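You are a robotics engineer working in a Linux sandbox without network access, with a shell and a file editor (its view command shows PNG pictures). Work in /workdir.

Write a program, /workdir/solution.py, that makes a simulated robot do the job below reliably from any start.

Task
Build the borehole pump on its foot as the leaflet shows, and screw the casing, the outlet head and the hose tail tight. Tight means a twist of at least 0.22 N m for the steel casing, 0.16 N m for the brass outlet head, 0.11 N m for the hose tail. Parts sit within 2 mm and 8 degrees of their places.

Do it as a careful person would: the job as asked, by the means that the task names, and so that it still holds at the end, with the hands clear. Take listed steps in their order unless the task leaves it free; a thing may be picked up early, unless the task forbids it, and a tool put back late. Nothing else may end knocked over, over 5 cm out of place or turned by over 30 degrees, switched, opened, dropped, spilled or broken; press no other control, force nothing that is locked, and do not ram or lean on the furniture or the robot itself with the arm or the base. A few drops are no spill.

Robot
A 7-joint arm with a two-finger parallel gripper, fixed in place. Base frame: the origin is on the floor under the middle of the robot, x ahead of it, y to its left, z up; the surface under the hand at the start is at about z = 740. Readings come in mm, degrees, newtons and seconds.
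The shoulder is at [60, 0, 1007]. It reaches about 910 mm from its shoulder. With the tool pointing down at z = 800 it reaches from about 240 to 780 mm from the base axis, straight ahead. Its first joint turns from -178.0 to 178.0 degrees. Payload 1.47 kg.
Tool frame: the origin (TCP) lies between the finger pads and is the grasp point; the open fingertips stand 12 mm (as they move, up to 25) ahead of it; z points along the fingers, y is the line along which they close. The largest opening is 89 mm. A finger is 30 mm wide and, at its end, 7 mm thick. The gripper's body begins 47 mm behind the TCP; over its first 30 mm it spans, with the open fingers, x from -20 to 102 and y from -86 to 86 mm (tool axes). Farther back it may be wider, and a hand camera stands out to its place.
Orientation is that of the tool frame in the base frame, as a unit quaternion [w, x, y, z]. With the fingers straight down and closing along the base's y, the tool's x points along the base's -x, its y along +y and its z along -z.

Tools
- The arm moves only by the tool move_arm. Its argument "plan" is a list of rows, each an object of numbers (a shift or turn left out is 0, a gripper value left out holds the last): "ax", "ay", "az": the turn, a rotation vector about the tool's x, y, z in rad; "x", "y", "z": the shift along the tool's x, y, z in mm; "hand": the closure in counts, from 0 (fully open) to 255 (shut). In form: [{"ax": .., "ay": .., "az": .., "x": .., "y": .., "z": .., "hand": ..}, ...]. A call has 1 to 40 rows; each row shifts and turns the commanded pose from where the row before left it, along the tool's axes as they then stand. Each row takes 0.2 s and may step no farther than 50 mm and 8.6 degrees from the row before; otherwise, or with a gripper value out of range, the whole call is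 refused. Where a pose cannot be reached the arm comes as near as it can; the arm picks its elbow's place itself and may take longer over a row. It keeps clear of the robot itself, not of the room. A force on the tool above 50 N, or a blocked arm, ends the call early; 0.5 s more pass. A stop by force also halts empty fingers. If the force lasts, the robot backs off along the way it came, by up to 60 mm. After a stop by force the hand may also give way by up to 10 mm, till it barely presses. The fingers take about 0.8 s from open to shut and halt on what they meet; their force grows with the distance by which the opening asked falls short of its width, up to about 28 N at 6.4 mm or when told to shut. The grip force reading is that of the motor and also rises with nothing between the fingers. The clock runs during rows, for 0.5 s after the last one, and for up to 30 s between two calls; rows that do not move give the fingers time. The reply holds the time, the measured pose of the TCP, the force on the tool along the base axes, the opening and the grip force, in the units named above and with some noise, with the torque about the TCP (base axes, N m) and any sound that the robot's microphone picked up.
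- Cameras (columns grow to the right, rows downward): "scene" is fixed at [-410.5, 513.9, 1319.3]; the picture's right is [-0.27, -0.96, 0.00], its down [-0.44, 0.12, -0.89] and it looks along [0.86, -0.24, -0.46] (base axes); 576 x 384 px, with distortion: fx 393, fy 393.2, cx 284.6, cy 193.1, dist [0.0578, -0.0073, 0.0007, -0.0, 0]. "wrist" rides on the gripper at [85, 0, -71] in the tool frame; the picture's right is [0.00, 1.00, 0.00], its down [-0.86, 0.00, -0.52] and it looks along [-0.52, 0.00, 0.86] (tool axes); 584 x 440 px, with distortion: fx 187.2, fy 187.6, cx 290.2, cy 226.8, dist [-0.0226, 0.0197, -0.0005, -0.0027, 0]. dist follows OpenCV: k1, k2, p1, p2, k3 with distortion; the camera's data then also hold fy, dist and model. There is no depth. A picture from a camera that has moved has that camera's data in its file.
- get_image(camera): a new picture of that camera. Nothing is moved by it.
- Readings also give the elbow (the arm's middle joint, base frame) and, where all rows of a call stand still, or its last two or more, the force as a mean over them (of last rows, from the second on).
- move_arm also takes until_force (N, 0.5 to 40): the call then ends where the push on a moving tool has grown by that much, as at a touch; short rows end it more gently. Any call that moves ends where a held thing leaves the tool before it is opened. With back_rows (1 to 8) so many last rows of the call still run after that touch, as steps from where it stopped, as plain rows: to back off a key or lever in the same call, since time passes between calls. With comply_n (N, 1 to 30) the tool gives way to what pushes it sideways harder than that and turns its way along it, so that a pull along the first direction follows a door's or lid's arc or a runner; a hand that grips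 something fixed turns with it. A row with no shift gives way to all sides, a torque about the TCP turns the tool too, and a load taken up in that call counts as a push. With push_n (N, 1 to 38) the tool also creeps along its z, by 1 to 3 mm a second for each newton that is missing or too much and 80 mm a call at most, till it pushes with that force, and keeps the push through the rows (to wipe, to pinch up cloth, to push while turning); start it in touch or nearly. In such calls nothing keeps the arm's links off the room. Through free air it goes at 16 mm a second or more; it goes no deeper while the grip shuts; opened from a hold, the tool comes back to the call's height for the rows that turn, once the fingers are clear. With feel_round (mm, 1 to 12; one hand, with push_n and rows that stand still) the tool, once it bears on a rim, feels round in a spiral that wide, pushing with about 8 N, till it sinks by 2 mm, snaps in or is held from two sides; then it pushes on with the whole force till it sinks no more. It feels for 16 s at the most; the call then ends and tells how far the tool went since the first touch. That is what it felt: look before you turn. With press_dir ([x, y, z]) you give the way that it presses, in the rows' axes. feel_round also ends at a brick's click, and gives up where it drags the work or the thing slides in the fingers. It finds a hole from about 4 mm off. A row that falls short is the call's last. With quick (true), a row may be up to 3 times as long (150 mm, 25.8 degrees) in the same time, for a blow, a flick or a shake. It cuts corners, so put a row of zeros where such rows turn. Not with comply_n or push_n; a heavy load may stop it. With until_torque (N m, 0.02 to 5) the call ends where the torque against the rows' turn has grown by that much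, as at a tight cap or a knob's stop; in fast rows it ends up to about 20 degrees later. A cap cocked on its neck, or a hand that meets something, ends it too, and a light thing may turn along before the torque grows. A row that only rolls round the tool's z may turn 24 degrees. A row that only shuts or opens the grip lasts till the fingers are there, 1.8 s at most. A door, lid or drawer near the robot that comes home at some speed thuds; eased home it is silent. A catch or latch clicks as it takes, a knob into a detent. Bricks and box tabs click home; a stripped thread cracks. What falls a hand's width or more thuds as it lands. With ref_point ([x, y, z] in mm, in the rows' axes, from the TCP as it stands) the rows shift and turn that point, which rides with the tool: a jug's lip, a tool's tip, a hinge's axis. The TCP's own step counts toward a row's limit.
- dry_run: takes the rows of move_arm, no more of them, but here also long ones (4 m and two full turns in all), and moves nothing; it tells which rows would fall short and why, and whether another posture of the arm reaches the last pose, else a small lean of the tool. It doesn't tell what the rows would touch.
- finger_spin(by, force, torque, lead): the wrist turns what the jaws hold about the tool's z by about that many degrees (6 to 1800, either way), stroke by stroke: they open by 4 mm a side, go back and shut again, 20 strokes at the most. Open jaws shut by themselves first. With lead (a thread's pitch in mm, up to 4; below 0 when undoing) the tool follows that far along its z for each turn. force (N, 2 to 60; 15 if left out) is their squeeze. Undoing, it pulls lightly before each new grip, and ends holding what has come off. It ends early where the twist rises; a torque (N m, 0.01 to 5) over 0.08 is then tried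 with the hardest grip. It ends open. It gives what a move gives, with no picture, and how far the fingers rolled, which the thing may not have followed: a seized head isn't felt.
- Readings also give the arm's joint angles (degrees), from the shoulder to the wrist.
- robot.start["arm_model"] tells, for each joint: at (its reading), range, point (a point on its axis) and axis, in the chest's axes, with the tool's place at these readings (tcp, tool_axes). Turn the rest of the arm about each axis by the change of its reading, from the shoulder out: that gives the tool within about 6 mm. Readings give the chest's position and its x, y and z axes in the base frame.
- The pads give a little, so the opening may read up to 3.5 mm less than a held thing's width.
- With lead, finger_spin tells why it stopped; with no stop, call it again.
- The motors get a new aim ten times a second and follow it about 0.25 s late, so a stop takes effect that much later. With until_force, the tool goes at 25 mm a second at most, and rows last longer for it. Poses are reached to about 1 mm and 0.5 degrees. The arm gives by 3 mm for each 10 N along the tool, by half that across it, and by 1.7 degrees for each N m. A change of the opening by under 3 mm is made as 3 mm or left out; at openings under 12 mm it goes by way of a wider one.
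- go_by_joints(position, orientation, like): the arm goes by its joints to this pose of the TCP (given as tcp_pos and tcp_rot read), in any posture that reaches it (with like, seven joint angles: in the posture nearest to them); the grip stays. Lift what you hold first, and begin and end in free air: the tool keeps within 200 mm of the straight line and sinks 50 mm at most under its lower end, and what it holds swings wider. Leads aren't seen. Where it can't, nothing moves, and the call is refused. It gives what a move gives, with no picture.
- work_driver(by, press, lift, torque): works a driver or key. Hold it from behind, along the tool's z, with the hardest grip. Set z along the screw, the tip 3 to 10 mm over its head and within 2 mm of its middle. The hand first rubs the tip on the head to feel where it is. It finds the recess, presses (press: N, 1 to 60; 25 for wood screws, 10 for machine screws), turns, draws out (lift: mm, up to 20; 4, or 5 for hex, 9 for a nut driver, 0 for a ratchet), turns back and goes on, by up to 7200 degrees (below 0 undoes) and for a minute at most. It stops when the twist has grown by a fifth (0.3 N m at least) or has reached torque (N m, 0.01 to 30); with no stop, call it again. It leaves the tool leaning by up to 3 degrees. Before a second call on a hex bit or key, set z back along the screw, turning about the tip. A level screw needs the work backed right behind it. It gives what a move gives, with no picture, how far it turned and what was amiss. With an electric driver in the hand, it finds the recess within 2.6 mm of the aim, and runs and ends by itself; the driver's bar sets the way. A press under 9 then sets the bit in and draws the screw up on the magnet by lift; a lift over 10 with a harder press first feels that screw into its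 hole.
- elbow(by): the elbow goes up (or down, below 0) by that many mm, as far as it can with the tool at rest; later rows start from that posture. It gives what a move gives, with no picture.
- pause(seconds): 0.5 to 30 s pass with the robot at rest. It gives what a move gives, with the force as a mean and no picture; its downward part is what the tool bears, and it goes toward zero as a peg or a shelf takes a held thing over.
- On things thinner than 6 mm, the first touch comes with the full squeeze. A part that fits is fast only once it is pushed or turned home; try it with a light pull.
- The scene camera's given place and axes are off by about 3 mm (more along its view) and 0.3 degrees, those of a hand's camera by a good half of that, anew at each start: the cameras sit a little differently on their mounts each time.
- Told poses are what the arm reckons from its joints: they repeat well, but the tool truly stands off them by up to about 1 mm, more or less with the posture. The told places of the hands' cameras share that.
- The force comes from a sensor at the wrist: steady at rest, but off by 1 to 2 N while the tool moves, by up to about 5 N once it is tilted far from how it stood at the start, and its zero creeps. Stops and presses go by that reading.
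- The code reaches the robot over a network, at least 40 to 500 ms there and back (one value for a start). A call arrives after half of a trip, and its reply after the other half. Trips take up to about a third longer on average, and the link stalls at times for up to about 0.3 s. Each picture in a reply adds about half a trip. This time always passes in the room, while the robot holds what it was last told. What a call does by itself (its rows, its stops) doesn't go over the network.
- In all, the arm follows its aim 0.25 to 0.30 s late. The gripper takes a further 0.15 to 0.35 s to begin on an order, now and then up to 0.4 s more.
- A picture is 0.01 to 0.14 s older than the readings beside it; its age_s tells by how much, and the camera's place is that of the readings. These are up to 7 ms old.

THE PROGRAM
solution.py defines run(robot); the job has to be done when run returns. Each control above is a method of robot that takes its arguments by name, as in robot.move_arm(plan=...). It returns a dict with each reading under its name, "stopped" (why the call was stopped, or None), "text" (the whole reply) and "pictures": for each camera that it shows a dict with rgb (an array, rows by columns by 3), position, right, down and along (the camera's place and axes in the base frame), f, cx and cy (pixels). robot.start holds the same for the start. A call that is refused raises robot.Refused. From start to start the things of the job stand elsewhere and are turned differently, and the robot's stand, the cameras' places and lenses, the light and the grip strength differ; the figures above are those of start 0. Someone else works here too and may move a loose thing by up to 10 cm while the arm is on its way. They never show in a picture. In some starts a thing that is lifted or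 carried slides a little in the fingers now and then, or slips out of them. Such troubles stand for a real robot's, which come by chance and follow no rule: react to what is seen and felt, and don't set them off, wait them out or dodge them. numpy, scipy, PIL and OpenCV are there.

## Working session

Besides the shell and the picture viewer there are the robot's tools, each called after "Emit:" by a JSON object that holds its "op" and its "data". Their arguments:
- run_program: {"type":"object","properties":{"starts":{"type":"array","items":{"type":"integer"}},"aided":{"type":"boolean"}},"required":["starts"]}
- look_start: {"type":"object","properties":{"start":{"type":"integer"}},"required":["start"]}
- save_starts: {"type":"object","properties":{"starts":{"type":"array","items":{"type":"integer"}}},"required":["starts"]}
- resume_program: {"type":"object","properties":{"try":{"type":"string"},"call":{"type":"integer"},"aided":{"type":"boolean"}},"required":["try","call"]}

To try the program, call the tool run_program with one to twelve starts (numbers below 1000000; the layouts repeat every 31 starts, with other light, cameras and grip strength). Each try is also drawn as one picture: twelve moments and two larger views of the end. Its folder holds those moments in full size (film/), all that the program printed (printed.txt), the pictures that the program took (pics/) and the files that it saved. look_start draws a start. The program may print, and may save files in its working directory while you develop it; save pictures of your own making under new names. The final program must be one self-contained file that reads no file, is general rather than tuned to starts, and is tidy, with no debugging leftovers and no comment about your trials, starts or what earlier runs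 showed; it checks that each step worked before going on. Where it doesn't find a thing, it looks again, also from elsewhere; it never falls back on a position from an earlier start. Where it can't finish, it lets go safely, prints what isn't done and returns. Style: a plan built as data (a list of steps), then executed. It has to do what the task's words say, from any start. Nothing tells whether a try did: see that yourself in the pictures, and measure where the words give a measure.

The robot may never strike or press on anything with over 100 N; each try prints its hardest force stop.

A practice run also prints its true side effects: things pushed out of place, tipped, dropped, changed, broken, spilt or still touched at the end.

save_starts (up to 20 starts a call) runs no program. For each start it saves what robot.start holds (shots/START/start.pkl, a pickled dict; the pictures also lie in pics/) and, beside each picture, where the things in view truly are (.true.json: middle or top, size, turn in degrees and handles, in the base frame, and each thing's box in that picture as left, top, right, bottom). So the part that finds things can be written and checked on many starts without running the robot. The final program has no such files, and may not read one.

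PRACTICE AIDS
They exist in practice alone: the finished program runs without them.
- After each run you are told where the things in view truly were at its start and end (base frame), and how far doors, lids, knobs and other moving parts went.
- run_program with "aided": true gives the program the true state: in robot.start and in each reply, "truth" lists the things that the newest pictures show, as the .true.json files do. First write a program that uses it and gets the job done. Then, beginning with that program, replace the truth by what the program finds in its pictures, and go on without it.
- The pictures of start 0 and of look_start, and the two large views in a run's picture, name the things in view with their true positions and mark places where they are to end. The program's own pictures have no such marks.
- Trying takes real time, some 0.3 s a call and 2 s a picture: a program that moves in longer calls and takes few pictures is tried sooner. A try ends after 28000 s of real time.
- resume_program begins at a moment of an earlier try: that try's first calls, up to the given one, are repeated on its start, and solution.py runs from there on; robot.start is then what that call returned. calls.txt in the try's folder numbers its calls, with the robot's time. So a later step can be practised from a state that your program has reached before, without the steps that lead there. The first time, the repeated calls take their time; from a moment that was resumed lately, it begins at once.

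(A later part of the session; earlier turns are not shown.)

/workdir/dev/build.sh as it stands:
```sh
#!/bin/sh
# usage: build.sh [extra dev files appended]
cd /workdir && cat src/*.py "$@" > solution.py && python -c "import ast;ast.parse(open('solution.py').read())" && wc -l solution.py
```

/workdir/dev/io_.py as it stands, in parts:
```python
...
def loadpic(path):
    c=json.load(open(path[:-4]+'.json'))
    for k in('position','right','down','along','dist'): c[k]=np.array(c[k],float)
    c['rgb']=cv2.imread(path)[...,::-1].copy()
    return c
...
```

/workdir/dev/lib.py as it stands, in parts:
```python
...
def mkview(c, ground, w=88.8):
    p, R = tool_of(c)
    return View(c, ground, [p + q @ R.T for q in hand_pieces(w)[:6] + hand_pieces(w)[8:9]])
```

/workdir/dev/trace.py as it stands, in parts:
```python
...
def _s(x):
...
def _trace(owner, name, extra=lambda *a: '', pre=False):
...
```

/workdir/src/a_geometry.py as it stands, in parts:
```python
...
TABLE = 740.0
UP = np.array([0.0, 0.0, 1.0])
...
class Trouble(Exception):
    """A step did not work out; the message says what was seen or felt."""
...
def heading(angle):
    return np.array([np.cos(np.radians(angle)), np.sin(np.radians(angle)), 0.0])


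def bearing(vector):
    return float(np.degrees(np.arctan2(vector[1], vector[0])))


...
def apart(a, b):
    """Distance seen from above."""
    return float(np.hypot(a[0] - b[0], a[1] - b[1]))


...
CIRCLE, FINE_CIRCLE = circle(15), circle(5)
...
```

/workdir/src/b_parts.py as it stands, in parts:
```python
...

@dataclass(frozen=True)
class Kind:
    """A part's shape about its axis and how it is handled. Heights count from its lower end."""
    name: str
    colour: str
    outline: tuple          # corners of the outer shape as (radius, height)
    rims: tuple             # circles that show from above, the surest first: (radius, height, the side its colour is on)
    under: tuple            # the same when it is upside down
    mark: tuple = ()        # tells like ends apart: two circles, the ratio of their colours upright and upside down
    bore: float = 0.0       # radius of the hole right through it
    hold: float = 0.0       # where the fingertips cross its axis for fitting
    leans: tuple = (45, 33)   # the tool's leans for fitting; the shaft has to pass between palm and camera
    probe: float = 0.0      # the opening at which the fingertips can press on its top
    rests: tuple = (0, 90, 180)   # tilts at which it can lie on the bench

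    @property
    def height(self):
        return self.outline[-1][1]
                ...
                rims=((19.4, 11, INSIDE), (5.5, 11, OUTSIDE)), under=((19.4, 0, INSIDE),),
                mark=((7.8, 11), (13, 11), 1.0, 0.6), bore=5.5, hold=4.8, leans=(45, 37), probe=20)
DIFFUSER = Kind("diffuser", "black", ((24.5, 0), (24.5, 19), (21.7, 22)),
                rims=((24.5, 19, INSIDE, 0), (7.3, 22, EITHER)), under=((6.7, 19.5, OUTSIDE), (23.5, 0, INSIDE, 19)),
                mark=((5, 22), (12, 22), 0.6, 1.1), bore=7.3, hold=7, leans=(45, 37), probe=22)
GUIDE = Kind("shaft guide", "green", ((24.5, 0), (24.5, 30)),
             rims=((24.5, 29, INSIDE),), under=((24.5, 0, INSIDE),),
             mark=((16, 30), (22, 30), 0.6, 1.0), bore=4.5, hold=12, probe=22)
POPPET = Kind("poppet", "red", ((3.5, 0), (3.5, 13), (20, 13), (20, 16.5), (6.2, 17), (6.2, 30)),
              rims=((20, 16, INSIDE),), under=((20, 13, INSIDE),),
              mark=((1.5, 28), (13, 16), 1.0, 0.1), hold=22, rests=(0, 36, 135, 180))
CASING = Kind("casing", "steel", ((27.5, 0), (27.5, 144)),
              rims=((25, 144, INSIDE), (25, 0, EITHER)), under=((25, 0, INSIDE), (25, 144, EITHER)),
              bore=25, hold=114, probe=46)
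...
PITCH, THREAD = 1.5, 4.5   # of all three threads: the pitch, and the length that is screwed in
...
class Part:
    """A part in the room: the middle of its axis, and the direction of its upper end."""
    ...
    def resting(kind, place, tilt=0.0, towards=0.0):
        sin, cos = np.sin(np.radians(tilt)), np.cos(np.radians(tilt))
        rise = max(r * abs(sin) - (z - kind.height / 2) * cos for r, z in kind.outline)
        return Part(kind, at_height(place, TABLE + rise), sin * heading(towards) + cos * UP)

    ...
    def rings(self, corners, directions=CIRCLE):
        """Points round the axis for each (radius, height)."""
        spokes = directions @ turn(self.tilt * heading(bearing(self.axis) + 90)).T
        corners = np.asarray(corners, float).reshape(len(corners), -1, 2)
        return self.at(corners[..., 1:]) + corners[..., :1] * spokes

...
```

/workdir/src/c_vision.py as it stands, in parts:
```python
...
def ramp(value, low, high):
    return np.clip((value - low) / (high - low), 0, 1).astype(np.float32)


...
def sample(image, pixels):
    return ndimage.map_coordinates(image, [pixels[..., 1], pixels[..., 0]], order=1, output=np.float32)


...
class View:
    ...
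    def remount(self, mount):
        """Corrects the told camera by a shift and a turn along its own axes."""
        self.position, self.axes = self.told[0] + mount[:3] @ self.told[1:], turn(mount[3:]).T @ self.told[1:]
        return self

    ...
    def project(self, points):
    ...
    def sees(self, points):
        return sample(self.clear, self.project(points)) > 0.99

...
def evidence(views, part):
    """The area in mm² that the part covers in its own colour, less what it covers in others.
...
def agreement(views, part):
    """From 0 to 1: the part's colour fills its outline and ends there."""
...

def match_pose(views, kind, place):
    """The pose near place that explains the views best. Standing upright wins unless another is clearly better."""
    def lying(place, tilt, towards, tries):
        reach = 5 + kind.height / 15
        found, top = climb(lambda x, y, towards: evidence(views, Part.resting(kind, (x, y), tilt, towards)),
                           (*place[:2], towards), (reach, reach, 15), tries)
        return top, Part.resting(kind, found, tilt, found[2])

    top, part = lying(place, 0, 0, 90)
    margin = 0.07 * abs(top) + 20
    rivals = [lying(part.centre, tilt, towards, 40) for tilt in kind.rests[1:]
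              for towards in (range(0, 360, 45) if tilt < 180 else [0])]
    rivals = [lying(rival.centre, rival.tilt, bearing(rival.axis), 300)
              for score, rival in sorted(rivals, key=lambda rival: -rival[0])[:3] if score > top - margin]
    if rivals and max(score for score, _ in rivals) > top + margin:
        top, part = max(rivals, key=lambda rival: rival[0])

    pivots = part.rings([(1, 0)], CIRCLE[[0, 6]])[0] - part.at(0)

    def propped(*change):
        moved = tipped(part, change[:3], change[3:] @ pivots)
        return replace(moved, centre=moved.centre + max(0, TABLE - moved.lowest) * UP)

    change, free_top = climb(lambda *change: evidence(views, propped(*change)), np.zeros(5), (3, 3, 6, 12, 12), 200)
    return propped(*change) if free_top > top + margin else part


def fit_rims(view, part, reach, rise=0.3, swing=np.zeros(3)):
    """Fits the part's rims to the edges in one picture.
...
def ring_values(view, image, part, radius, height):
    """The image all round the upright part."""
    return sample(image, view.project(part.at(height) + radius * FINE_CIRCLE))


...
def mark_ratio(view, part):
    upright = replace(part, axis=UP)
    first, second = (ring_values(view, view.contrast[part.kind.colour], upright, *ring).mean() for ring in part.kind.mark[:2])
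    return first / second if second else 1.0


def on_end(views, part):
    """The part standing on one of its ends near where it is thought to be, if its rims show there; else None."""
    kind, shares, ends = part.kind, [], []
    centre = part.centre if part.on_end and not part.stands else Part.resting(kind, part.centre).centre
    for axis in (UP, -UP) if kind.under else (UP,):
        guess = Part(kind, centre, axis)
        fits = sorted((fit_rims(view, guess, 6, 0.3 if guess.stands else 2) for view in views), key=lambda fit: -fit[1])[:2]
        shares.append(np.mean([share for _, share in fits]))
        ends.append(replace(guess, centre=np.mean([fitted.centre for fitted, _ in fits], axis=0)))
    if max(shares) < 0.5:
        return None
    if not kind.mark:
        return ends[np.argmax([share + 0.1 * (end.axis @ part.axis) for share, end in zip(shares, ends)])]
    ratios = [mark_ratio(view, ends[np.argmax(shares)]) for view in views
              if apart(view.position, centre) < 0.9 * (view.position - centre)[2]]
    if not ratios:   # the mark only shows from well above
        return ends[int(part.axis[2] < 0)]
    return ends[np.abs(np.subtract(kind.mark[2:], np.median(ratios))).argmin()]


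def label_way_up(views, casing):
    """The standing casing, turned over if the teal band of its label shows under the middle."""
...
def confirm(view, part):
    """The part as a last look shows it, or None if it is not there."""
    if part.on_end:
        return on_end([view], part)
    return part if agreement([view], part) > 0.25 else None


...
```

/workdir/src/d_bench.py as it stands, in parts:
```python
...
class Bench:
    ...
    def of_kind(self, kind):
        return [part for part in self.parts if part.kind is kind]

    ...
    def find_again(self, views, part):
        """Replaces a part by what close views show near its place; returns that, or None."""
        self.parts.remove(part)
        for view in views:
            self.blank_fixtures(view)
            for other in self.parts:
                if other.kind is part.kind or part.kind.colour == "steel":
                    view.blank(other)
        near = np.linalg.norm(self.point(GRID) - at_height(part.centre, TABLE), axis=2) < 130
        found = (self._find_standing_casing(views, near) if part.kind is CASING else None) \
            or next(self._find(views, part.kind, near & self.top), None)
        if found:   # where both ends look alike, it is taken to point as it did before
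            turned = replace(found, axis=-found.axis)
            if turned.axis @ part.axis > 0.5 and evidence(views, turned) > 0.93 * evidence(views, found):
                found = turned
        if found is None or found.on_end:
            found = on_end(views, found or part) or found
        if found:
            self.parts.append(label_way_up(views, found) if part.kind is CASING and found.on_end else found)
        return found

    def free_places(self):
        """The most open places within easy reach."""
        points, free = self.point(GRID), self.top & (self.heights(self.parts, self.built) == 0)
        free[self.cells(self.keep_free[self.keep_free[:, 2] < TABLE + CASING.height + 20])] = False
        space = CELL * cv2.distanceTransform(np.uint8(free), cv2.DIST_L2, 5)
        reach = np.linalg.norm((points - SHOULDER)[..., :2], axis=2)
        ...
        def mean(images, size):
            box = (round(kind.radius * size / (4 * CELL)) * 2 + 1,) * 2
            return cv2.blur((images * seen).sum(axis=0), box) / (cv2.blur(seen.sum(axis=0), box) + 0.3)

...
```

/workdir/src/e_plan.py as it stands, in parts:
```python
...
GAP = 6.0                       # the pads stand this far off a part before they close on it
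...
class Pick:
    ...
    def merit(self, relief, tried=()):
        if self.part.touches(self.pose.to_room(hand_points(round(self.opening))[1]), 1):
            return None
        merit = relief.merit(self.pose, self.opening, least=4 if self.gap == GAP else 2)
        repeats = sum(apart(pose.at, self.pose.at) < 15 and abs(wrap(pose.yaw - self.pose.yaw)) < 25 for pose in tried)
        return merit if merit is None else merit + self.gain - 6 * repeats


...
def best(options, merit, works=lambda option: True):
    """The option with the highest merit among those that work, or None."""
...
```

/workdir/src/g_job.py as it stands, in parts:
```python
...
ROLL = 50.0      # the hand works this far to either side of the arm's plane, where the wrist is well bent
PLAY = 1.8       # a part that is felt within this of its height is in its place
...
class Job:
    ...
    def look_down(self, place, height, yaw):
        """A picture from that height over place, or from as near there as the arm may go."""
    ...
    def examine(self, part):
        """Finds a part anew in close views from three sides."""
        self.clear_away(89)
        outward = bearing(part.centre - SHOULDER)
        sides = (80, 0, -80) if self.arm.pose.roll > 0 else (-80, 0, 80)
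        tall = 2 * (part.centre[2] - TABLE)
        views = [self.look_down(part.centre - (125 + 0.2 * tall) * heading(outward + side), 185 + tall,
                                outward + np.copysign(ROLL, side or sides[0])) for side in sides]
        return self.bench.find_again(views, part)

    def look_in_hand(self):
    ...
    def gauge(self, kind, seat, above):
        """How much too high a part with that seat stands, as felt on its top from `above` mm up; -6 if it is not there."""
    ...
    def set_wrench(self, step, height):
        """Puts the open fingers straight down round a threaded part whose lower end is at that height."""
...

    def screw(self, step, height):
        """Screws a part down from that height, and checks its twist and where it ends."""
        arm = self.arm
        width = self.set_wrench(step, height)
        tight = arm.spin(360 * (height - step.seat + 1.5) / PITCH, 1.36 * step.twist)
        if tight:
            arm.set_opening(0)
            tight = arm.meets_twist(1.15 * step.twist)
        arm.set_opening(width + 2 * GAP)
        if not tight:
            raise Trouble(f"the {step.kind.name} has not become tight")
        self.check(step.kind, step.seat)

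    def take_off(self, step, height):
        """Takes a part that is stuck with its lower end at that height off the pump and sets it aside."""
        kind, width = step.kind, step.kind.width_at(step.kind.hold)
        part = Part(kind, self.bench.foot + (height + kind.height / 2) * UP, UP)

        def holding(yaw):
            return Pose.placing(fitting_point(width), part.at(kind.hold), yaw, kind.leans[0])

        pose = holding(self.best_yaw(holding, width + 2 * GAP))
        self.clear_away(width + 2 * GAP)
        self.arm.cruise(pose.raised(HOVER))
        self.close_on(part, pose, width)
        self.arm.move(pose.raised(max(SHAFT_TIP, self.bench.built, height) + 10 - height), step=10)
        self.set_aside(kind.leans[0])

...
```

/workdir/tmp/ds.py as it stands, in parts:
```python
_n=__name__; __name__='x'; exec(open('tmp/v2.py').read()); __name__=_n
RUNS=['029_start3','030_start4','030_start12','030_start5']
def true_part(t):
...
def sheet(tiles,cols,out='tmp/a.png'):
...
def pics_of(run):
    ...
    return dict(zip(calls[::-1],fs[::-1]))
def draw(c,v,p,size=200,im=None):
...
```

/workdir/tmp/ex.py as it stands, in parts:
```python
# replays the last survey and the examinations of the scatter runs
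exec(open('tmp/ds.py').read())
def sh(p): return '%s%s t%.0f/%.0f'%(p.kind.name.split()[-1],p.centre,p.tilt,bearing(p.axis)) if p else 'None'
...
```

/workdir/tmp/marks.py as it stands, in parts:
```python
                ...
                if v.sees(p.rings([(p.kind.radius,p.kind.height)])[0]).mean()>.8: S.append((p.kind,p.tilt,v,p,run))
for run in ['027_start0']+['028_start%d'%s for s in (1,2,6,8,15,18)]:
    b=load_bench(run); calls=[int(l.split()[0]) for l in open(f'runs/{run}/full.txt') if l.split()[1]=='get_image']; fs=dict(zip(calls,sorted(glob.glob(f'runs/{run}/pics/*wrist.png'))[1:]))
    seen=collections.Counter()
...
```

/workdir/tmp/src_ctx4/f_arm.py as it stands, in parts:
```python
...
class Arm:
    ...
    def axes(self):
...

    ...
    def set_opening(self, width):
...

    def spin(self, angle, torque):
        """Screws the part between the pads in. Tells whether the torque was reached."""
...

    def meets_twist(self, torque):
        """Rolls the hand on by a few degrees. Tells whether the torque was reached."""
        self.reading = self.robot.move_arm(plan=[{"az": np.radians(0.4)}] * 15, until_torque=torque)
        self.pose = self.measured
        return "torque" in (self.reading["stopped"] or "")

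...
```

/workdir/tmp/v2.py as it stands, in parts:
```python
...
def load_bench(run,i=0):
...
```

```bash
cd /workdir && grep "^287 \|^383 \|^378 \|^1155 \|^9[0-9] .*gauge\|^11[0-9] .*gauge\|^12[0-9] .*gauge" runs/032_start5/log.txt | sed 's/  */ /g' | cut -c1-150; cat > tmp/q2.py <<'E'
exec(open('tmp/ds.py').read())
run='032_start5'; b=load_bench(run); P=pics_of(run); calls=sorted(P); tiles=[]
def three(c): i=calls.index(c); return [loadpic(P[k]) for k in calls[i-2:i+1]]
mk=lambda c:mkview(c,b.ground).remount(b.mount)
p=Part.resting(DIFFUSER,(492,138),90,-32)
for c in three(287): v=mk(c); tiles+=[draw(c,v,p),draw(c,v,p,im=v.likeness['black'])]
p=Part.resting(DIFFUSER,(421,205.5))
for c in three(378)+[loadpic(P[383])]:
    v=mk(c); tiles+=[draw(c,v,p)]; print([('%.2f'%mark_ratio(v,fit_rims(v,replace(p,axis=a),6)[0]),fit_rims(v,replace(p,axis=a),6)[0].centre) for a in (UP,-UP)],v.position)
tiles+=[0*tiles[0]]*2
p=Part.resting(CASING,(667.4,-10.5))
for c in three(1155): v=mk(c); tiles+=[draw(c,v,p),draw(c,v,p,im=ramp(v.contrast['blue'],-.3,.3))]
sheet(tiles,6)
E
python tmp/q2.py
```

```text
98 gauge(diffuser, 45.00) -> 1.25 
115 gauge(intake screen, 28) -> 1.88 
124 gauge(intake screen, 28) -> 0.78 
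287 rims diffuser[493.9 137.9 751. ] t0/0 moved [ 4.2 -8.5 0. ] share 0.30 tilt 0.0
287 rims diffuser[493.9 137.9 751. ] t0/0 moved [6.6 3. 0. ] share 0.36 tilt 0.0
287 rims diffuser[493.9 137.9 751. ] t0/0 moved [-2.6 8.8 0. ] share 0.40 tilt 0.0
287 rims diffuser[493.9 137.9 751. ] t180/-180 moved [-1. -4.9 0. ] share 0.00 tilt 180.0
287 rims diffuser[493.9 137.9 751. ] t180/-180 moved [10.1 -0.4 0. ] share 0.14 tilt 180.0
287 rims diffuser[493.9 137.9 751. ] t180/-180 moved [-1.9 6.8 0. ] share 0.14 tilt 180.0
287 examine(diffuser[493.4 139.9 766.1] t90/-32) -> diffuser[493.9 137.9 751. ] t0/0 [('diffuser', [492.0, 138.0, 765.0], 58.0, 90)]
287 choose(diffuser) -> diffuser[493.9 137.9 751. ] t0/0 P[486.9 142.4 770.9] y-32 l45.0 r-73 >None 
378 rims diffuser[421.2 204.9 751. ] t0/0 moved [ 0.2 -0.1 -0.1] share 0.94 tilt 0.0
378 rims diffuser[421.2 204.9 751. ] t0/0 moved [ 0.2 0.2 -0.1] share 0.94 tilt 0.0
378 rims diffuser[421.2 204.9 751. ] t0/0 moved [-0.5 1.4 -0.1] share 0.94 tilt 0.0
378 rims diffuser[421.2 204.9 751. ] t180/-180 moved [ 0.7 -2.1 0.1] share 0.39 tilt 180.0
378 rims diffuser[421.2 204.9 751. ] t180/-180 moved [-0.9 -0.9 0.1] share 0.13 tilt 180.0
378 rims diffuser[421.2 204.9 751. ] t180/-180 moved [-1.6 3.2 0.1] share 0.34 tilt 180.0
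378 examine(diffuser[418.5 206.5 755.7] t14/-16) -> diffuser[421.4 204.9 750.9] t0/0 [('diffuser', [421.0, 206.0, 751.0], 104.0, 0)]
378 choose(diffuser) -> diffuser[421.4 204.9 750.9] t0/0 P[413.6 207.8 770.8] y-20 l45.0 r-76 >None 
383 rims diffuser[421.4 204.9 751. ] t0/0 moved [-0. 1. -0.1] share 0.91 tilt 0.0
383 rims diffuser[421.4 204.9 751. ] t180/-180 moved [-0.3 0.6 0.2] share 0.69 tilt 180.0
383 choose(diffuser) -> diffuser[421. 205.5 751.2] t180/-180 P[423.5 201.2 769.5] y-60 l-33.0 r-71 >57.0 
1155 rims casing[670. -6. 812.] t0/0 moved [-2. -5.6 -0. ] share 0.68 tilt 0.0
1155 rims casing[670. -6. 812.] t0/0 moved [-3.1 -3.5 -0. ] share 0.90 tilt 0.0
1155 rims casing[670. -6. 812.] t0/0 moved [-2.3 -1. -0. ] share 0.61 tilt 0.0
1155 rims casing[670. -6. 812.] t180/-180 moved [-2. -5.6 -0. ] share 0.68 tilt 180.0
1155 rims casing[670. -6. 812.] t180/-180 moved [-3.1 -3.5 -0. ] share 0.90 tilt 180.0
1155 rims casing[670. -6. 812.] t180/-180 moved [-2.3 -1. -0. ] share 0.61 tilt 180.0
1155 rims casing[667.4 -10.5 812. ] t0/0 moved [ 0.5 -1.1 -0. ] share 0.66 tilt 0.0
1155 rims casing[667.4 -10.5 812. ] t0/0 moved [-0.6 1. -0. ] share 0.90 tilt 0.0
1155 rims casing[667.4 -10.5 812. ] t0/0 moved [ 0.3 3.6 -0. ] share 0.62 tilt 0.0
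1155 rims casing[667.4 -10.5 812. ] t180/-180 moved [ 0.5 -1.1 -0. ] share 0.66 tilt 180.0
1155 rims casing[667.4 -10.5 812. ] t180/-180 moved [-0.6 1. -0. ] share 0.90 tilt 180.0
1155 rims casing[667.4 -10.5 812. ] t180/-180 moved [ 0.3 3.6 -0. ] share 0.62 tilt 180.0
1155 examine(casing[668.6 -10.2 812.1] t8/-41) -> casing[667.4 -10.5 812. ] t0/0 [('l casing', [669.0, -10.0, 813.0], -85.0, 179)]
1155 choose(casing) -> casing[667.4 -10.5 812. ] t0/0 P[662.6 -4.6 877.2] y-51 l45.0 r-66 >None 
[('0.13', array([421.3, 204.8, 750.9])), ('0.16', array([421.9, 202.8, 751.1]))] [463.7  80.8 953.7]
[('0.50', array([421.4, 205.1, 750.9])), ('0.58', array([420.3, 203.9, 751.1]))] [350.3 133.  954. ]
[('0.33', array([420.7, 206.3, 750.9])), ('0.43', array([419.5, 208.1, 751.1]))] [332.1 306.3 954.7]
[('0.86', array([421.3, 205.9, 750.9])), ('0.86', array([421.1, 205.5, 751.2]))] [421.1 203.9 937.9]
```

View /workdir/tmp/a.png

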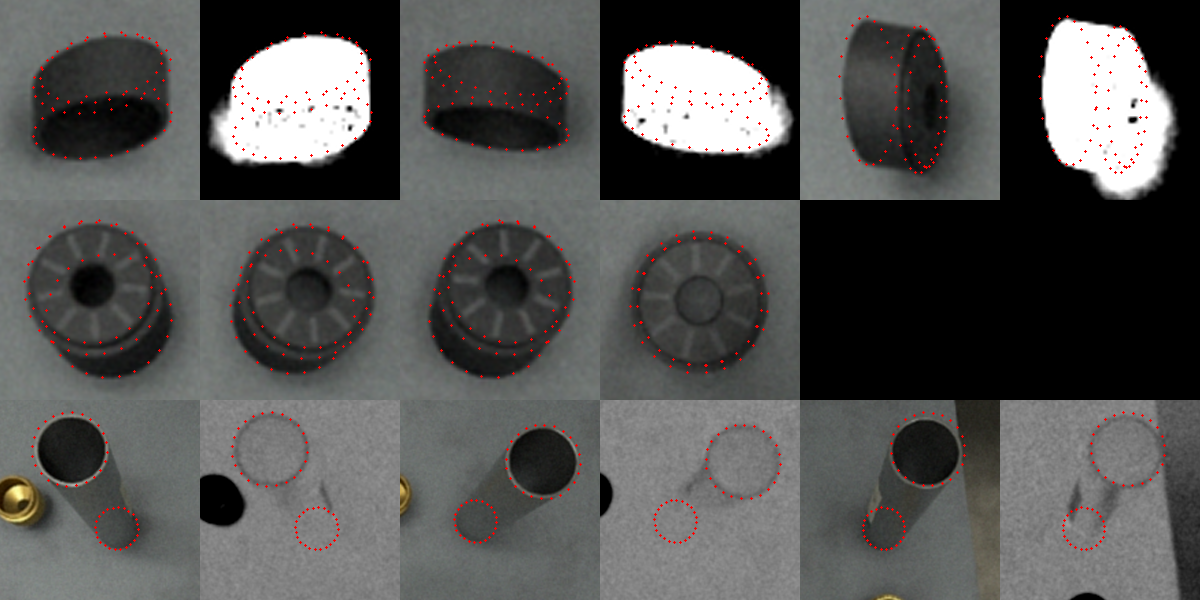

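```bash
cd /workdir && python - <<'E'
def sub(f,a,b):
    s=open(f).read(); assert s.count(a)==1,(f,a,s.count(a)); open(f,'w').write(s.replace(a,b))
f='src/b_parts.py'
sub(f,'''@dataclass(frozen=True)
class Kind:''','''@dataclass(frozen=True)
class Mark:
    """Tells a part's like ends apart: its colour on one circle against that on another, each as (radius, height)."""
    circle: tuple
    against: tuple
    upright: float       # the ratio when the part is upright
    upside_down: float
    spokes: int = 0      # if given, a pattern of so many spokes is measured on the first circle


@dataclass(frozen=True)
class Kind:''')
sub(f,'''    mark: tuple = ()        # tells like ends apart: two circles, the ratio of their colours upright and upside down
''','''    mark: Mark = None
''')
sub(f,'mark=((7.8, 11), (13, 11), 1.0, 0.6)','mark=Mark((7.8, 11), (13, 11), 1.0, 0.6)')
sub(f,'mark=((5, 22), (12, 22), 0.6, 1.1)','mark=Mark((15, 21), (15, 21), 0.05, 0.012, spokes=9)')
sub(f,'mark=((16, 30), (22, 30), 0.6, 1.0)','mark=Mark((16, 30), (22, 30), 0.6, 1.0)')
sub(f,'mark=((1.5, 28), (13, 16), 1.0, 0.1)','mark=Mark((1.5, 28), (13, 16), 1.0, 0.1)')
f='src/c_vision.py'
sub(f,'''    upright = replace(part, axis=UP)
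    first, second = (ring_values(view, view.contrast[part.kind.colour], upright, *ring).mean() for ring in part.kind.mark[:2])
    return first / second if second else 1.0
''','''    mark, image = part.kind.mark, view.contrast[part.kind.colour]
    first, second = (np.abs(np.fft.rfft(ring_values(view, image, replace(part, axis=UP), *ring)))
                     for ring in (mark.circle, mark.against))
    return first[mark.spokes] / (second[0] + 1e-6)
''')
sub(f,'''    return ends[np.abs(np.subtract(kind.mark[2:], np.median(ratios))).argmin()]''','''    return ends[np.abs(np.median(ratios) - (kind.mark.upright, kind.mark.upside_down)).argmin()]''')
sub(f,'''    return part if agreement([view], part) > 0.25 else None''','''    return part if evidence([view], part) > 0 else None''')
sub(f,'''def match_pose(views, kind, place):
    """The pose near place that explains the views best. Standing upright wins unless another is clearly better."""''','''def match_pose(views, kind, place, upright=0.07):
    """The pose near place that explains the views best. Another has to beat standing upright by the given share."""''')
sub(f,'''    if rivals and max(score for score, _ in rivals) > top + margin:''','''    if rivals and max(score for score, _ in rivals) > top + upright * abs(top) + 20:''')
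f='src/d_bench.py'
sub(f,'''        if found:   # where both ends look alike, it is taken to point as it did before
            turned = replace(found, axis=-found.axis)
            if turned.axis @ part.axis > 0.5 and evidence(views, turned) > 0.93 * evidence(views, found):
                found = turned
        if found is None or found.on_end:
            found = on_end(views, found or part) or found
        if found:
            self.parts.append(label_way_up(views, found) if part.kind is CASING and found.on_end else found)
        return found
''','''        if found is None or found.on_end:
            found = on_end(views, found or part) or found and match_pose(views, part.kind, found.centre, upright=0)
        if found is None:
            return None
        turned = replace(found, axis=-found.axis)
        if (not found.on_end or part.kind is CASING) and turned.axis @ part.axis > 0.5 \\
                and evidence(views, turned) > 0.93 * evidence(views, found):
            found = turned   # its ends look alike, so it is taken to point as it did before
        self.parts.append(label_way_up(views, found) if part.kind is CASING and found.on_end else found)
        return self.parts[-1]
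''')
f='src/e_plan.py'
sub(f,'''        return merit if merit is None else merit + self.gain - 6 * repeats''','''        askew = abs(self.part.axis @ self.pose.axes[:, 1])
        return merit if merit is None else merit + self.gain - 6 * repeats - 20 * askew''')
f='src/g_job.py'
sub(f,'''        """Finds a part anew in close views from three sides."""''','''        """Finds a part anew in close views from four sides."""''')
sub(f,'''        sides = (80, 0, -80) if self.arm.pose.roll > 0 else (-80, 0, 80)
        tall = 2 * (part.centre[2] - TABLE)
        views = [self.look_down(part.centre - (125 + 0.2 * tall) * heading(outward + side), 185 + tall,
                                outward + np.copysign(ROLL, side or sides[0])) for side in sides]
''','''        tall = 2 * (part.centre[2] - TABLE)
        views = [self.look_down(part.centre - (115 + 0.3 * tall) * heading(outward + side), 185 + tall,
                                outward + np.copysign(ROLL + 15, side))
                 for side in np.copysign(1, self.arm.pose.roll) * np.array([130, 45, -45, -130])]
''')
s=open(f).read()
a=s.index('    def screw(self'); b=s.index('    def take_off(')
s=s[:a]+'''    def tighten(self, step, height):
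        """Screws a part down from that height. Tells whether it then bears its twist."""
        arm, width = self.arm, self.set_wrench(step, height)
        tight = arm.spin(360 * max(height - step.seat + 1.5, 1) / PITCH, 1.36 * step.twist)
        if tight:
            arm.set_opening(0)
            tight = arm.meets_twist(1.15 * step.twist)
        arm.set_opening(width + 2 * GAP)
        return tight

    def screw(self, step, height):
        """Screws a part home. If it twice fails to end tight in its place, it is undone and set aside."""
        for _ in range(2):
            tight = self.tighten(step, height)
            height = step.seat + self.gauge(step.kind, step.seat, above=12)
            if tight and abs(height - step.seat) < PLAY:
                return
        width = self.set_wrench(step, height)
        self.arm.undo(360 * (THREAD + 1) / PITCH)
        self.arm.set_opening(width + 2 * GAP)
        self.take_off(step, step.landing + self.gauge(step.kind, step.landing, above=12))
        raise Trouble(f"the {step.kind.name} did not become tight in its place")

'''+s[b:]
open(f,'w').write(s)
sub('src/f_arm.py','''    def meets_twist(self, torque):''','''    def undo(self, angle):
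        self.reading = self.robot.finger_spin(by=-angle, force=20, torque=0.6, lead=-PITCH)
        self.pose = self.measured

    def meets_twist(self, torque):''')
E
cat > tmp/q.py <<'E'
src=open('tmp/marks.py').read().replace("(1,2,6,8,15,18)","(1,2,6,8,18)"); exec(src[:src.index('R=[]')])
np.set_printoptions(precision=3)
D=[(tilt>90,bearing(np.array([v.position[2]-p.centre[2],apart(v.position,p.centre)])),v,p) for k,tilt,v,p,run in S if k is DIFFUSER and not (run=='030_start12' and apart(p.centre,(584,91))<8)]
F=[(f,o,v,max((fit_rims(v,Part.resting(DIFFUSER,p.centre,t),6) for t in (0,180)),key=lambda r:r[1])[0]) for f,o,v,p in D]
for r in (12,14,16,18):
  K=replace(DIFFUSER,mark=Mark((r,21),(r,21),0,0,9))
  print(r,[(fl,ob,np.percentile([mark_ratio(v,replace(q,kind=K)) for f,o,v,q in F if f==fl and (o>22)==ob],[0,10,90,100])) for fl in (0,1) for ob in (0,1)])
# label
for run in ['027_start0']+['028_start%d'%s for s in (1,2,6,8,15,18)]:
    b=load_bench(run); fs=sorted(glob.glob(f'runs/{run}/pics/*wrist.png'))[1:]; c=b.of_kind(CASING)[0]; out=[]
    for f in fs[3:10]:
        view=mkview(loadpic(f),b.ground).remount(b.mount)
        high, low = c.rings(((CASING.radius, 101), (CASING.radius, 44)), FINE_CIRCLE)
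        seen = view.sees(high) & view.sees(low) & (np.sum((view.position - high) * FINE_CIRCLE, axis=1) > 30)
        change = sample(view.contrast["blue"], view.project(high)) - sample(view.contrast["blue"], view.project(low))
        out.append(change[seen & (np.abs(change) > 0.15)].sum())
    print(run,np.round(out,1))
E
python tmp/q.py
```

```text
12 [(0, 0, array([0.034, 0.045, 0.078, 0.092])), (0, 1, array([0.032, 0.047, 0.085, 0.098])), (1, 0, array([0.001, 0.001, 0.007, 0.011])), (1, 1, array([0.005, 0.009, 0.036, 0.075]))]
14 [(0, 0, array([0.037, 0.046, 0.077, 0.095])), (0, 1, array([0.04 , 0.05 , 0.097, 0.107])), (1, 0, array([0.001, 0.001, 0.008, 0.01 ])), (1, 1, array([0.   , 0.003, 0.041, 0.112]))]
16 [(0, 0, array([0.037, 0.043, 0.073, 0.087])), (0, 1, array([0.042, 0.049, 0.093, 0.108])), (1, 0, array([0.001, 0.001, 0.009, 0.011])), (1, 1, array([0.001, 0.002, 0.021, 0.047]))]
18 [(0, 0, array([0.032, 0.039, 0.068, 0.084])), (0, 1, array([0.034, 0.044, 0.083, 0.096])), (1, 0, array([0.001, 0.003, 0.012, 0.018])), (1, 1, array([0.001, 0.005, 0.035, 0.049]))]
027_start0 [0. 0. 0. 0. 0. 0. 0.]
028_start1 [0. 0. 0. 0. 0. 0. 0.]
028_start2 [0.  0.2 0.  0.5 0.  0.  0. ]
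028_start6 [0. 0. 0. 0. 0. 0. 0.]
028_start8 [0.  3.4 1.8 6.4 4.  2.9 0.2]
028_start15 [0.  0.7 0.  1.7 0.  0.  0. ]
028_start18 [0.  0.  0.  1.6 0.  0.  0. ]
```

```bash
cd /workdir && sed -i 's/Mark((15, 21), (15, 21)/Mark((16, 21), (16, 21)/' src/b_parts.py && cat > dev/skip.py <<'E'


# ---- development: only the threaded parts, and each is undone once
_feel = Job.feel_foot
def _feel_skip(self):
    _feel(self); del self.todo[:-3]
Job.feel_foot = _feel_skip
_tighten, _count = Job.tighten, {}
def _tighten_fail(self, step, height):
    _count[step] = _count.get(step, 0) + 1
    return _tighten(self, step, height) and _count[step] > 2
Job.tighten = _tighten_fail
_trace(Arm, 'undo', lambda a, *r: '%s o%.1f %s' % ([a.reading.get(k) for k in ('fingers rolled', 'strokes', 'stopped')], a.opening, _s(a.pose)))
_trace(None, 'label_way_up')
E
dev/build.sh dev/trace.py dev/skip.py
```

```text
1734 solution.py
```

Emit:
{"op": "resume_program", "data": {"try": "030_start5", "call": 492, "aided": true}}

```text
start 5: the program ran to its end; ended at 2816 s after 743 calls; force stops 2, the hardest at 50 N; side effects: none; picture: runs/033_start5/film.png
truly, at the start (base frame, mm): blue intake screen middle [460.0, 422.0, 751.0], turned -64.0 degrees; cream impeller middle [633.0, 212.0, 746.0], turned 151.0 degrees; black diffuser middle [642.0, 105.0, 751.0], turned 133.0 degrees; cream impeller middle [574.0, 375.0, 746.0], turned 108.0 degrees; black diffuser middle [639.0, -84.0, 751.0], turned -4.0 degrees; cream impeller middle [378.0, 317.0, 746.0], turned -6.0 degrees; black diffuser middle [412.0, 157.0, 751.0], turned -163.0 degrees; cream impeller middle [606.0, 303.0, 746.0], turned -5.0 degrees; black diffuser middle [694.0, -9.0, 751.0],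 turned 118.0 degrees; cream impeller middle [296.0, 461.0, 746.0], turned 108.0 degrees; black diffuser middle [455.0, 228.0, 751.0], turned 53.0 degrees; green shaft guide middle [765.0, 32.0, 755.0], turned 20.0 degrees; red poppet middle [314.0, 372.0, 755.0], turned 69.0 degrees; steel casing middle [710.0, 168.0, 812.0], turned 87.0 degrees; brass outlet head middle [553.0, 78.0, 758.0], turned -140.0 degrees; hose tail middle [517.0, 183.0, 763.0], turned 142.0 degrees
truly, at the end (base frame, mm): blue intake screen middle [491.0, 390.0, 757.0], turned -66.0 degrees; cream impeller middle [603.0, 250.0, 745.0], turned -168.0 degrees; black diffuser middle [685.0, 29.0, 751.0], turned -43.0 degrees; cream impeller middle [511.0, 425.0, 746.0], turned 88.0 degrees; black diffuser middle [639.0, -84.0, 751.0], turned -4.0 degrees; cream impeller middle [378.0, 317.0, 746.0], turned -6.0 degrees; black diffuser middle [412.0, 157.0, 751.0], turned -163.0 degrees; cream impeller middle [606.0, 303.0, 746.0], turned -5.0 degrees; black diffuser middle [692.0, -59.0, 751.0], turned -61.0 degrees; cream impeller middle [296.0, 461.0, 746.0], turned 108.0 degrees; black diffuser middle [455.0, 228.0, 751.0], turned 53.0 degrees; green shaft guide middle [656.0, 67.0, 755.0], turned -21.0 degrees; red poppet middle [382.0, 375.0, 755.0], turned 109.0 degrees; steel casing middle [516.0, 290.0, 864.0], turned 117.0 degrees; brass outlet head middle [516.0, 290.0, 948.0], turned -62.0 degrees; hose tail middle [516.0, 290.0, 980.0], turned 112.0 degrees
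resumed True
Trouble with the casing: stopped in row 6: the force on the tool passed its limit at 50 N (the readings are from after the stop); the commanded pose is now the measured one
Trouble with the casing: the arm fell short
Trouble with the outlet head: stopped in row 17: the force on the tool passed its limit at 50 N (the readings are from after the stop); the commanded pose is now the measured one
Trouble with the outlet head: the arm fell short
Trouble with the outlet head: stopped in row 1: the held thing left the tool; the commanded pose is now the measured one
Trouble with the hose tail: the arm fell short
Trouble with the hose tail: stopped in row 1: the held thing left the tool; the commanded pose is now the measured one
The pump is built, and its three threads are tight.
calls 741 real 1223 s
```

```bash
cd /workdir && grep -v "rims\|hex_corner\|> carry" runs/033_start5/log.txt | sed 's/  */ /g' | awk '$1>100' | cut -c1-175 | grep -v "lower" | head -100
```

```text
108 examine(tail[244.9 394.3 751.7] t95/-42) -> tail[242.7 394.3 751.7] t95/-42 [('ose tail', [242.0, 395.0, 751.0], 48.0, 90)]
108 survey() -> None 16 parts (screen[490.5 389.1 757.3] t13/-120, casing[710. 192.1 767.5] t90/-84, tail[242.7 394.3 751.7] t95/-42)
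114 gauge(diffuser, 45.00) -> 1.45 
114 > fit (casing@52)
114 choose(casing) -> casing[710. 192.1 767.5] t90/-84 P[710.8 184.7 779.1] y-84 l-33.0 r-88 >57.0 
123 close_on(casing[710. 192.1 767.5] t90/-84, P[710.8 184.7 779.1] y-84 l-33.0 r-88, 55.00) -> None o54.4 G[ 0. -0. 13.8] l57.0 j[ 5 55 2 69 36 61 70]
123 > set_aside (57.00)
144 label_way_up((., ., ., .), casing[572. 171.9 812. ] t0/0) -> casing[572. 171.9 812. ] t0/0 
144 examine(casing[571.4 172.4 812.8] t0/106) -> casing[572. 171.9 812. ] t0/0 [('l casing', [572.0, 172.0, 812.0], 104.0, 0)]
144 choose(casing) -> casing[572. 171.9 812. ] t0/0 P[565.4 175.9 877.2] y-31 l45.0 r-69 >None 
153 close_on(casing[572.3 171.9 811.9] t0/0, P[565.8 175.9 877.1] y-31 l45.0 r-69, 55.00) -> None o54.4 G[-40.7 -0. 51.5] l45.0 j[ 29 11 0 126 -71 41 117]
155 look_in_hand() -> None G[-41. 0.1 52.2] l45.4 j[ 39 -8 15 122 -47 60 94] [('l casing', [449.0, 311.0, 991.0], 117.0, 0)]
162 gauge(casing, 56.50) -> -0.54 
162 > screw (casing@52, 56.50)
169 STOP finger_spin the twist at the wrist rose to the torque asked for
169 spin(1440.00, 0.30) -> True [10.0, 2, 'the twist at the wrist rose to the torque asked for'] T[0.0, -0.09, 0.0] P[516.2 289.7 921.9] y41 l0.1 r9
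171 STOP move_arm stopped in row 4: the torque grew by the amount asked; the commanded pose is now the measured one
171 meets_twist(0.25) -> True [None, None, 'stopped in row 4: the torque grew by the amount asked; the commanded pose is now the measured one'] T[-0.04, -0.11, -0.08] P[516.2 
178 gauge(casing, 52) -> -0.64 
184 STOP finger_spin the twist at the wrist rose to the torque asked for
184 spin(240.00, 0.30) -> True [1.0, 2, 'the twist at the wrist rose to the torque asked for'] T[-0.02, -0.08, 0.01] P[515.9 289.9 920.1] y26 l-0.0 r-6
186 STOP move_arm stopped in row 3: the torque grew by the amount asked; the commanded pose is now the measured one
186 meets_twist(0.25) -> True [None, None, 'stopped in row 3: the torque grew by the amount asked; the commanded pose is now the measured one'] T[-0.05, -0.08, 0.05] P[515.9 2
193 gauge(casing, 52) -> -0.94 
199 undo(1320.00) -> None [-880.0, 6, None] o69.5 P[516. 289.9 924.2] y192 l-0.3 r160
207 gauge(casing, 56.50) -> -1.54 
207 > take_off (casing@52, 54.96)
214 close_on(casing[516.2 289.8 867. ] t0/0, P[515.2 282.2 932.1] y82 l45.0 r69, 55.00) -> None o54.7 G[-40.7 0. 51.5] l45.0 j[ 18 5 2 126 63 44 -108]
215 STOP move_arm stopped in row 6: the force on the tool passed its limit at 50 N (the readings are from after the stop); the commanded pose is now the measured one
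215 ! take_off: Trouble('stopped in row 6: the force on the tool passed its limit at 50 N (the readings are from after the stop); the commanded pose is now the measured one')
215 ! screw: Trouble('stopped in row 6: the force on the tool passed its limit at 50 N (the readings are from after the stop); the commanded pose is now the measured one')
215 > recover (casing@52)
216 > set_aside (45.00)
217 ! carry: Trouble('the arm fell short')
217 ! set_aside: Trouble('the arm fell short')
217 ! recover: Trouble('the arm fell short')
217 > recover (casing@52)
225 gauge(casing, 56.50) -> -1.54 
225 > screw (casing@52, 54.96)
231 STOP finger_spin the twist at the wrist rose to the torque asked for
231 spin(1069.27, 0.30) -> True [830.0, 7, 'the twist at the wrist rose to the torque asked for'] T[-0.04, -0.08, 0.02] P[515.9 290.4 920.4] y-68 l-0.5 r-100
233 STOP move_arm stopped in row 3: the torque grew by the amount asked; the commanded pose is now the measured one
233 meets_twist(0.25) -> True [None, None, 'stopped in row 3: the torque grew by the amount asked; the commanded pose is now the measured one'] T[-0.02, -0.05, -0.06] P[515.9 
240 gauge(casing, 52) -> -0.74 
240 > fit (outlet head@190.5)
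240 choose(outlet head) -> head[597.8 83.2 757.8] t180/-0 P[589.1 90.9 771.5] y-41 l57.0 r-73 >-33.0 
248 close_on(head[597.4 83.3 757.6] t180/-180, P[588.7 90.9 771.4] y-41 l57.0 r-73, 55.00) -> None o54.4 G[-5.2 0. 17.2] l-123.0 j[ 26 30 -1 123 -94 49 148]
248 > set_aside (-33.00)
269 examine(head[687.3 178. 767.5] t90/121) -> head[688.1 178.6 767.5] t90/121 [('let head', [689.0, 179.0, 768.0], -149.0, 90)]
269 choose(outlet head) -> head[688.1 178.6 767.5] t90/121 P[683.6 186.2 777.8] y121 l-33.0 r92 >57.0 
277 close_on(head[688.1 178.6 767.5] t90/121, P[683.6 186.2 777.8] y121 l-33.0 r92, 55.00) -> None o54.7 G[-1.8 0. 13.4] l57.0 j[ 28 47 -3 83 -39 53 -69]
277 > set_aside (57.00)
278 STOP move_arm stopped in row 17: the force on the tool passed its limit at 50 N (the readings are from after the stop); the commanded pose is now the measured one
278 ! carry: Trouble('stopped in row 17: the force on the tool passed its limit at 50 N (the readings are from after the stop); the commanded pose is now the measured one')
278 ! set_aside: Trouble('stopped in row 17: the force on the tool passed its limit at 50 N (the readings are from after the stop); the commanded pose is now the measured one'
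278 > recover (outlet head@190.5)
285 gauge(outlet head, 195.00) -> -6.52 
326 examine(tail[245.2 394.6 751.7] t95/-39) -> tail[242.7 394.4 751.7] t95/-42 [('ose tail', [242.0, 395.0, 751.0], 48.0, 90)]
326 survey() -> None 2 parts (tail[242.7 394.4 751.7] t95/-42)
326 choose(outlet head) -> head[578.6 183.5 757.8] t180/-18 P[572.7 173.5 771.5] y59 l57.0 r60 >-33.0 
334 close_on(head[578.2 183.2 757.6] t180/-180, P[572.3 173.2 771.3] y59 l57.0 r61, 55.00) -> None o54.7 G[-5.2 0. 17.2] l-123.0 j[ 7 28 0 127 109 45 -152]
334 > set_aside (-33.00)
355 examine(head[523.3 130. 767.6] t90/-164) -> head[485.9 116.6 757.8] t180/-180 []
355 choose(outlet head) -> head[485.9 116.6 757.8] t180/-180 P[487.9 109.3 775.6] y-75 l-33.0 r-72 >57.0 
378 examine(head[485.9 116.6 757.8] t180/-180) -> head[485.9 117.4 757.8] t180/-180 [('let head', [486.0, 117.0, 758.0], -129.0, 180)]
378 choose(outlet head) -> head[485.9 117.4 757.8] t180/-180 P[481.1 106.9 771.5] y65 l57.0 r79 >-33.0 
386 close_on(head[486.2 116.6 757.7] t180/-180, P[481.4 106.1 771.4] y65 l57.0 r80, 55.00) -> None o54.4 G[-5.2 0. 17.2] l-123.0 j[ -7 19 1 142 95 52 -158]
386 > set_aside (-33.00)
407 examine(head[523.3 130. 768.2] t90/-164) -> head[520.9 130.3 767.5] t90/-165 [('let head', [522.0, 131.0, 768.0], 106.0, 90)]
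407 choose(outlet head) -> head[520.9 130.3 767.5] t90/-165 P[523.5 131. 780.8] y15 l15.0 r-1 >15.0 
415 close_on(head[520.9 130.3 767.5] t90/-165, P[523.5 131. 780.8] y15 l15.0 r-1, 55.00) -> None o54.4 G[-6. -0. 12.2] l-75.0 j[ 16 15 0 139 0 10 0]
415 > set_aside (15.00)
436 examine(head[684.5 178. 768.7] t90/121) -> head[685.3 178.8 767.5] t90/121 [('let head', [685.0, 178.0, 768.0], 31.0, 90)]
436 choose(outlet head) -> head[685.3 178.8 767.5] t90/121 P[686.7 176.5 780.8] y301 l15.0 r-80 >15.0 
445 close_on(head[685.3 178.8 767.5] t90/121, P[686.7 176.5 780.8] y301 l15.0 r-80, 55.00) -> None o54.7 G[-6. -0. 12.2] l-75.0 j[ 21 45 -2 82 -16 49 89]
445 > set_aside (15.00)
466 examine(head[684.5 178. 768. ] t90/121) -> head[691.9 182.2 767.5] t90/122 [('let head', [692.0, 182.0, 768.0], 31.0, 90)]
466 choose(outlet head) -> head[691.9 182.2 767.5] t90/122 P[697.2 174. 780.8] y122 l15.0 r112 >15.0 
474 close_on(head[691.9 182.2 767.5] t90/122, P[697.2 174. 780.8] y122 l15.0 r112, 55.00) -> None o54.0 G[ 6. -0. 15.4] l105.0 j[ 9 55 2 64 13 66 -117]
474 > set_aside (15.00)
495 examine(head[684.5 178. 768. ] t90/91) -> head[687.1 177.4 767.5] t90/89 [('let head', [687.0, 177.0, 768.0], 1.0, 90)]
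495 choose(outlet head) -> head[687.1 177.4 767.5] t90/89 P[687.2 186.2 777.8] y89 l-33.0 r62 >57.0 
504 close_on(head[687.1 177.4 767.5] t90/89, P[687.2 186.2 777.8] y89 l-33.0 r62, 55.00) -> None o54.7 G[-1.8 -0. 13.4] l57.0 j[ 25 66 2 47 -31 84 -54]
504 > set_aside (57.00)
525 examine(head[572.8 142.7 758.4] t0/-76) -> head[572.6 142.9 757.7] t0/0 [('let head', [572.0, 143.0, 758.0], -74.0, 0)]
525 choose(outlet head) -> head[572.6 142.9 757.7] t0/0 P[569.4 135.9 772.1] y66 l45.0 r69 >None 
534 close_on(head[572.7 142.7 757.6] t0/0, P[569.6 135.7 772.1] y66 l45.0 r69, 55.00) -> None o54.7 G[-4.8 -0. 15.6] l45.0 j[ 1 25 4 125 85 36 -136]
536 look_in_hand() -> None G[-4. 0. 14.4] l45.1 j[ 5 -3 5 128 56 54 -107] [('let head', [507.0, 220.0, 962.0], -57.0, 0)]
543 gauge(outlet head, 195.00) -> -0.22 
543 > screw (outlet head@190.5, 195.00)
550 STOP finger_spin the twist at the wrist rose to the torque asked for
550 spin(1440.00, 0.22) -> True [1.0, 2, 'the twist at the wrist rose to the torque asked for'] T[-0.04, -0.07, 0.05] P[516.4 290.2 960. ] y42 l0.0 r10
552 STOP move_arm stopped in row 3: the torque grew by the amount asked; the commanded pose is now the measured one
552 meets_twist(0.18) -> True [None, None, 'stopped in row 3: the torque grew by the amount asked; the commanded pose is now the measured one'] T[-0.05, -0.07, 0.06] P[516.4 2
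559 gauge(outlet head, 190.50) -> -0.42 
565 STOP finger_spin the twist at the wrist rose to the torque asked for
565 spin(259.37, 0.22) -> True [1.0, 2, 'the twist at the wrist rose to the torque asked for'] T[-0.02, -0.03, 0.05] P[515.9 289.9 958.4] y25 l0.0 r-8
567 STOP move_arm stopped in row 3: the torque grew by the amount asked; the commanded pose is now the measured one
567 meets_twist(0.18) -> True [None, None, 'stopped in row 3: the torque grew by the amount asked; the commanded pose is now the measured one'] T[-0.02, -0.03, 0.05] P[515.9 2
574 gauge(outlet head, 190.50) -> -0.32 
```

```bash
cd /workdir && grep "^27[6-8] " runs/033_start5/log.txt | sed 's/  */ /g' | cut -c1-200; grep "^27[78] " runs/033_start5/full.txt | cut -c1-560;  grep -v "rims\|hex_corner\|> carry" runs/033_start5/log.txt | sed 's/  */ /g' | awk '$1>574' | cut -c1-175 | grep -v "lower\|meets\|spin" | head -40
```

```text
276 lower(P[683.6 186.2 777.8] y121 l-33.0 r92) -> 0.23 d[ 0.1 -0.2 0.2] F[-0.5, -0.3, -0.1]
277 close_on(head[688.1 178.6 767.5] t90/121, P[683.6 186.2 777.8] y121 l-33.0 r92, 55.00) -> None o54.7 G[-1.8 0. 13.4] l57.0 j[ 28 47 -3 83 -39 53 -69]
277 > set_aside (57.00)
277 > carry (P[569.9 134.7 786.5] y66 l57.0 r73)
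278 STOP move_arm stopped in row 17: the force on the tool passed its limit at 50 N (the readings are from after the stop); the commanded pose is now the measured one
278 ! carry: Trouble('stopped in row 17: the force on the tool passed its limit at 50 N (the readings are from after the stop); the commanded pose is now the measured one')
278 ! set_aside: Trouble('stopped in row 17: the force on the tool passed its limit at 50 N (the readings are from after the stop); the commanded pose is now the measured one')
278 > recover (outlet head@190.5)
277 move_arm t: 1573.1 | tcp_pos: [683.7, 186.0, 778.2] | force: [-0.9, -0.3, -0.2] | mean force: [-0.69, -0.3, -0.1] | wrist_torque: [0.01, -0.09, 0.08] | opening: 54.7 | finger_force: 22.6 | joint angles: [28.2, 47.7, -3.2, 83.3, -39.4, 53.2, -69.5]
278 move_arm t: 1577.5 | tcp_pos: [571.8, 155.7, 822.4] | force: [-1.1, 1.6, 3.0] | wrist_torque: [-0.22, -0.02, -0.04] | opening: 0.0 | finger_force: 19.0 | joint angles: [-24.0, 23.5, 34.0, 123.5, 42.3, 31.0, -109.5] | stopped in row 17: the force on the tool passed its limit at 50 N (the readings are from after the stop); the commanded pose is now the measured one
580 undo(1320.00) -> None [-880.0, 6, None] o69.5 P[516.4 290.2 963. ] y192 l-0.1 r160
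588 gauge(outlet head, 195.00) -> -1.22 
588 > take_off (outlet head@190.5, 193.78)
595 close_on(head[516.2 289.8 951.5] t0/0, P[515.2 282.2 966. ] y82 l45.0 r69, 55.00) -> None o54.7 G[-4.8 0. 15.6] l45.0 j[ 15 2 4 125 59 46 -103]
596 ! take_off: Trouble('the arm fell short')
596 ! screw: Trouble('the arm fell short')
596 > recover (outlet head@190.5)
597 STOP move_arm stopped in row 1: the held thing left the tool; the commanded pose is now the measured one
597 ! recover: Trouble('stopped in row 1: the held thing left the tool; the commanded pose is now the measured one')
597 > recover (outlet head@190.5)
603 gauge(outlet head, 195.00) -> -1.42 
603 > screw (outlet head@190.5, 193.58)
611 STOP move_arm stopped in row 3: the torque grew by the amount asked; the commanded pose is now the measured one
618 gauge(outlet head, 190.50) -> -0.62 
618 > fit (hose tail@217)
618 choose(hose tail) -> tail[242.7 394.4 751.7] t95/-42 P[245.3 389.5 771.9] y-50 l-33.0 r-96 >57.0 
626 close_on(tail[242.7 394.4 751.7] t95/-42, P[245.3 389.5 771.9] y-50 l-33.0 r-96, 24.00) -> None o25.6 G[ 6.4 -1.2 20. ] l62.0 j[ 49 14 5 138 62 34 48]
626 > set_aside (57.00)
647 examine(tail[623.7 159.6 764.6] t9/49) -> tail[623.4 155. 763. ] t0/0 [('ose tail', [623.0, 155.0, 763.0], 112.0, 0)]
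647 choose(hose tail) -> tail[623.4 155. 763. ] t0/0 P[620.9 145.5 792.4] y75 l45.0 r78 >None 
655 close_on(tail[623.1 155.6 762.9] t0/0, P[620.7 146.1 792.4] y75 l45.0 r78, 13.40) -> None o13.7 G[-13.8 -0. 27.8] l45.0 j[ -1 32 5 111 66 43 -126]
657 look_in_hand() -> None G[-14.9 0.1 28.2] l44.3 j[ 1 -7 7 125 53 59 -100] [('ose tail', [507.0, 220.0, 997.0], 119.0, 1)]
664 gauge(hose tail, 221.50) -> -0.40 
664 > screw (hose tail@217, 221.50)
673 STOP move_arm stopped in row 3: the torque grew by the amount asked; the commanded pose is now the measured one
680 gauge(hose tail, 217) -> -0.20 
688 STOP move_arm stopped in row 3: the torque grew by the amount asked; the commanded pose is now the measured one
695 gauge(hose tail, 217) -> -0.50 
701 undo(1320.00) -> None [-880.0, 6, None] o36.0 P[515.7 290.1 995.3] y192 l-0.4 r159
709 gauge(hose tail, 221.50) -> -1.40 
709 > take_off (hose tail@217, 220.10)
716 close_on(tail[516.2 289.8 983.1] t0/0, P[ 514.9 280. 1012.5] y82 l45.0 r69, 13.40) -> None o13.3 G[-13.8 -0. 27.8] l45.0 j[ 15 -1 3 122 54 50 -96]
717 ! take_off: Trouble('the arm fell short')
717 ! screw: Trouble('the arm fell short')
717 > recover (hose tail@217)
718 STOP move_arm stopped in row 1: the held thing left the tool; the commanded pose is now the measured one
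718 ! recover: Trouble('stopped in row 1: the held thing left the tool; the commanded pose is now the measured one')
718 > recover (hose tail@217)
724 gauge(hose tail, 221.50) -> -1.30 
724 > screw (hose tail@217, 220.20)
```

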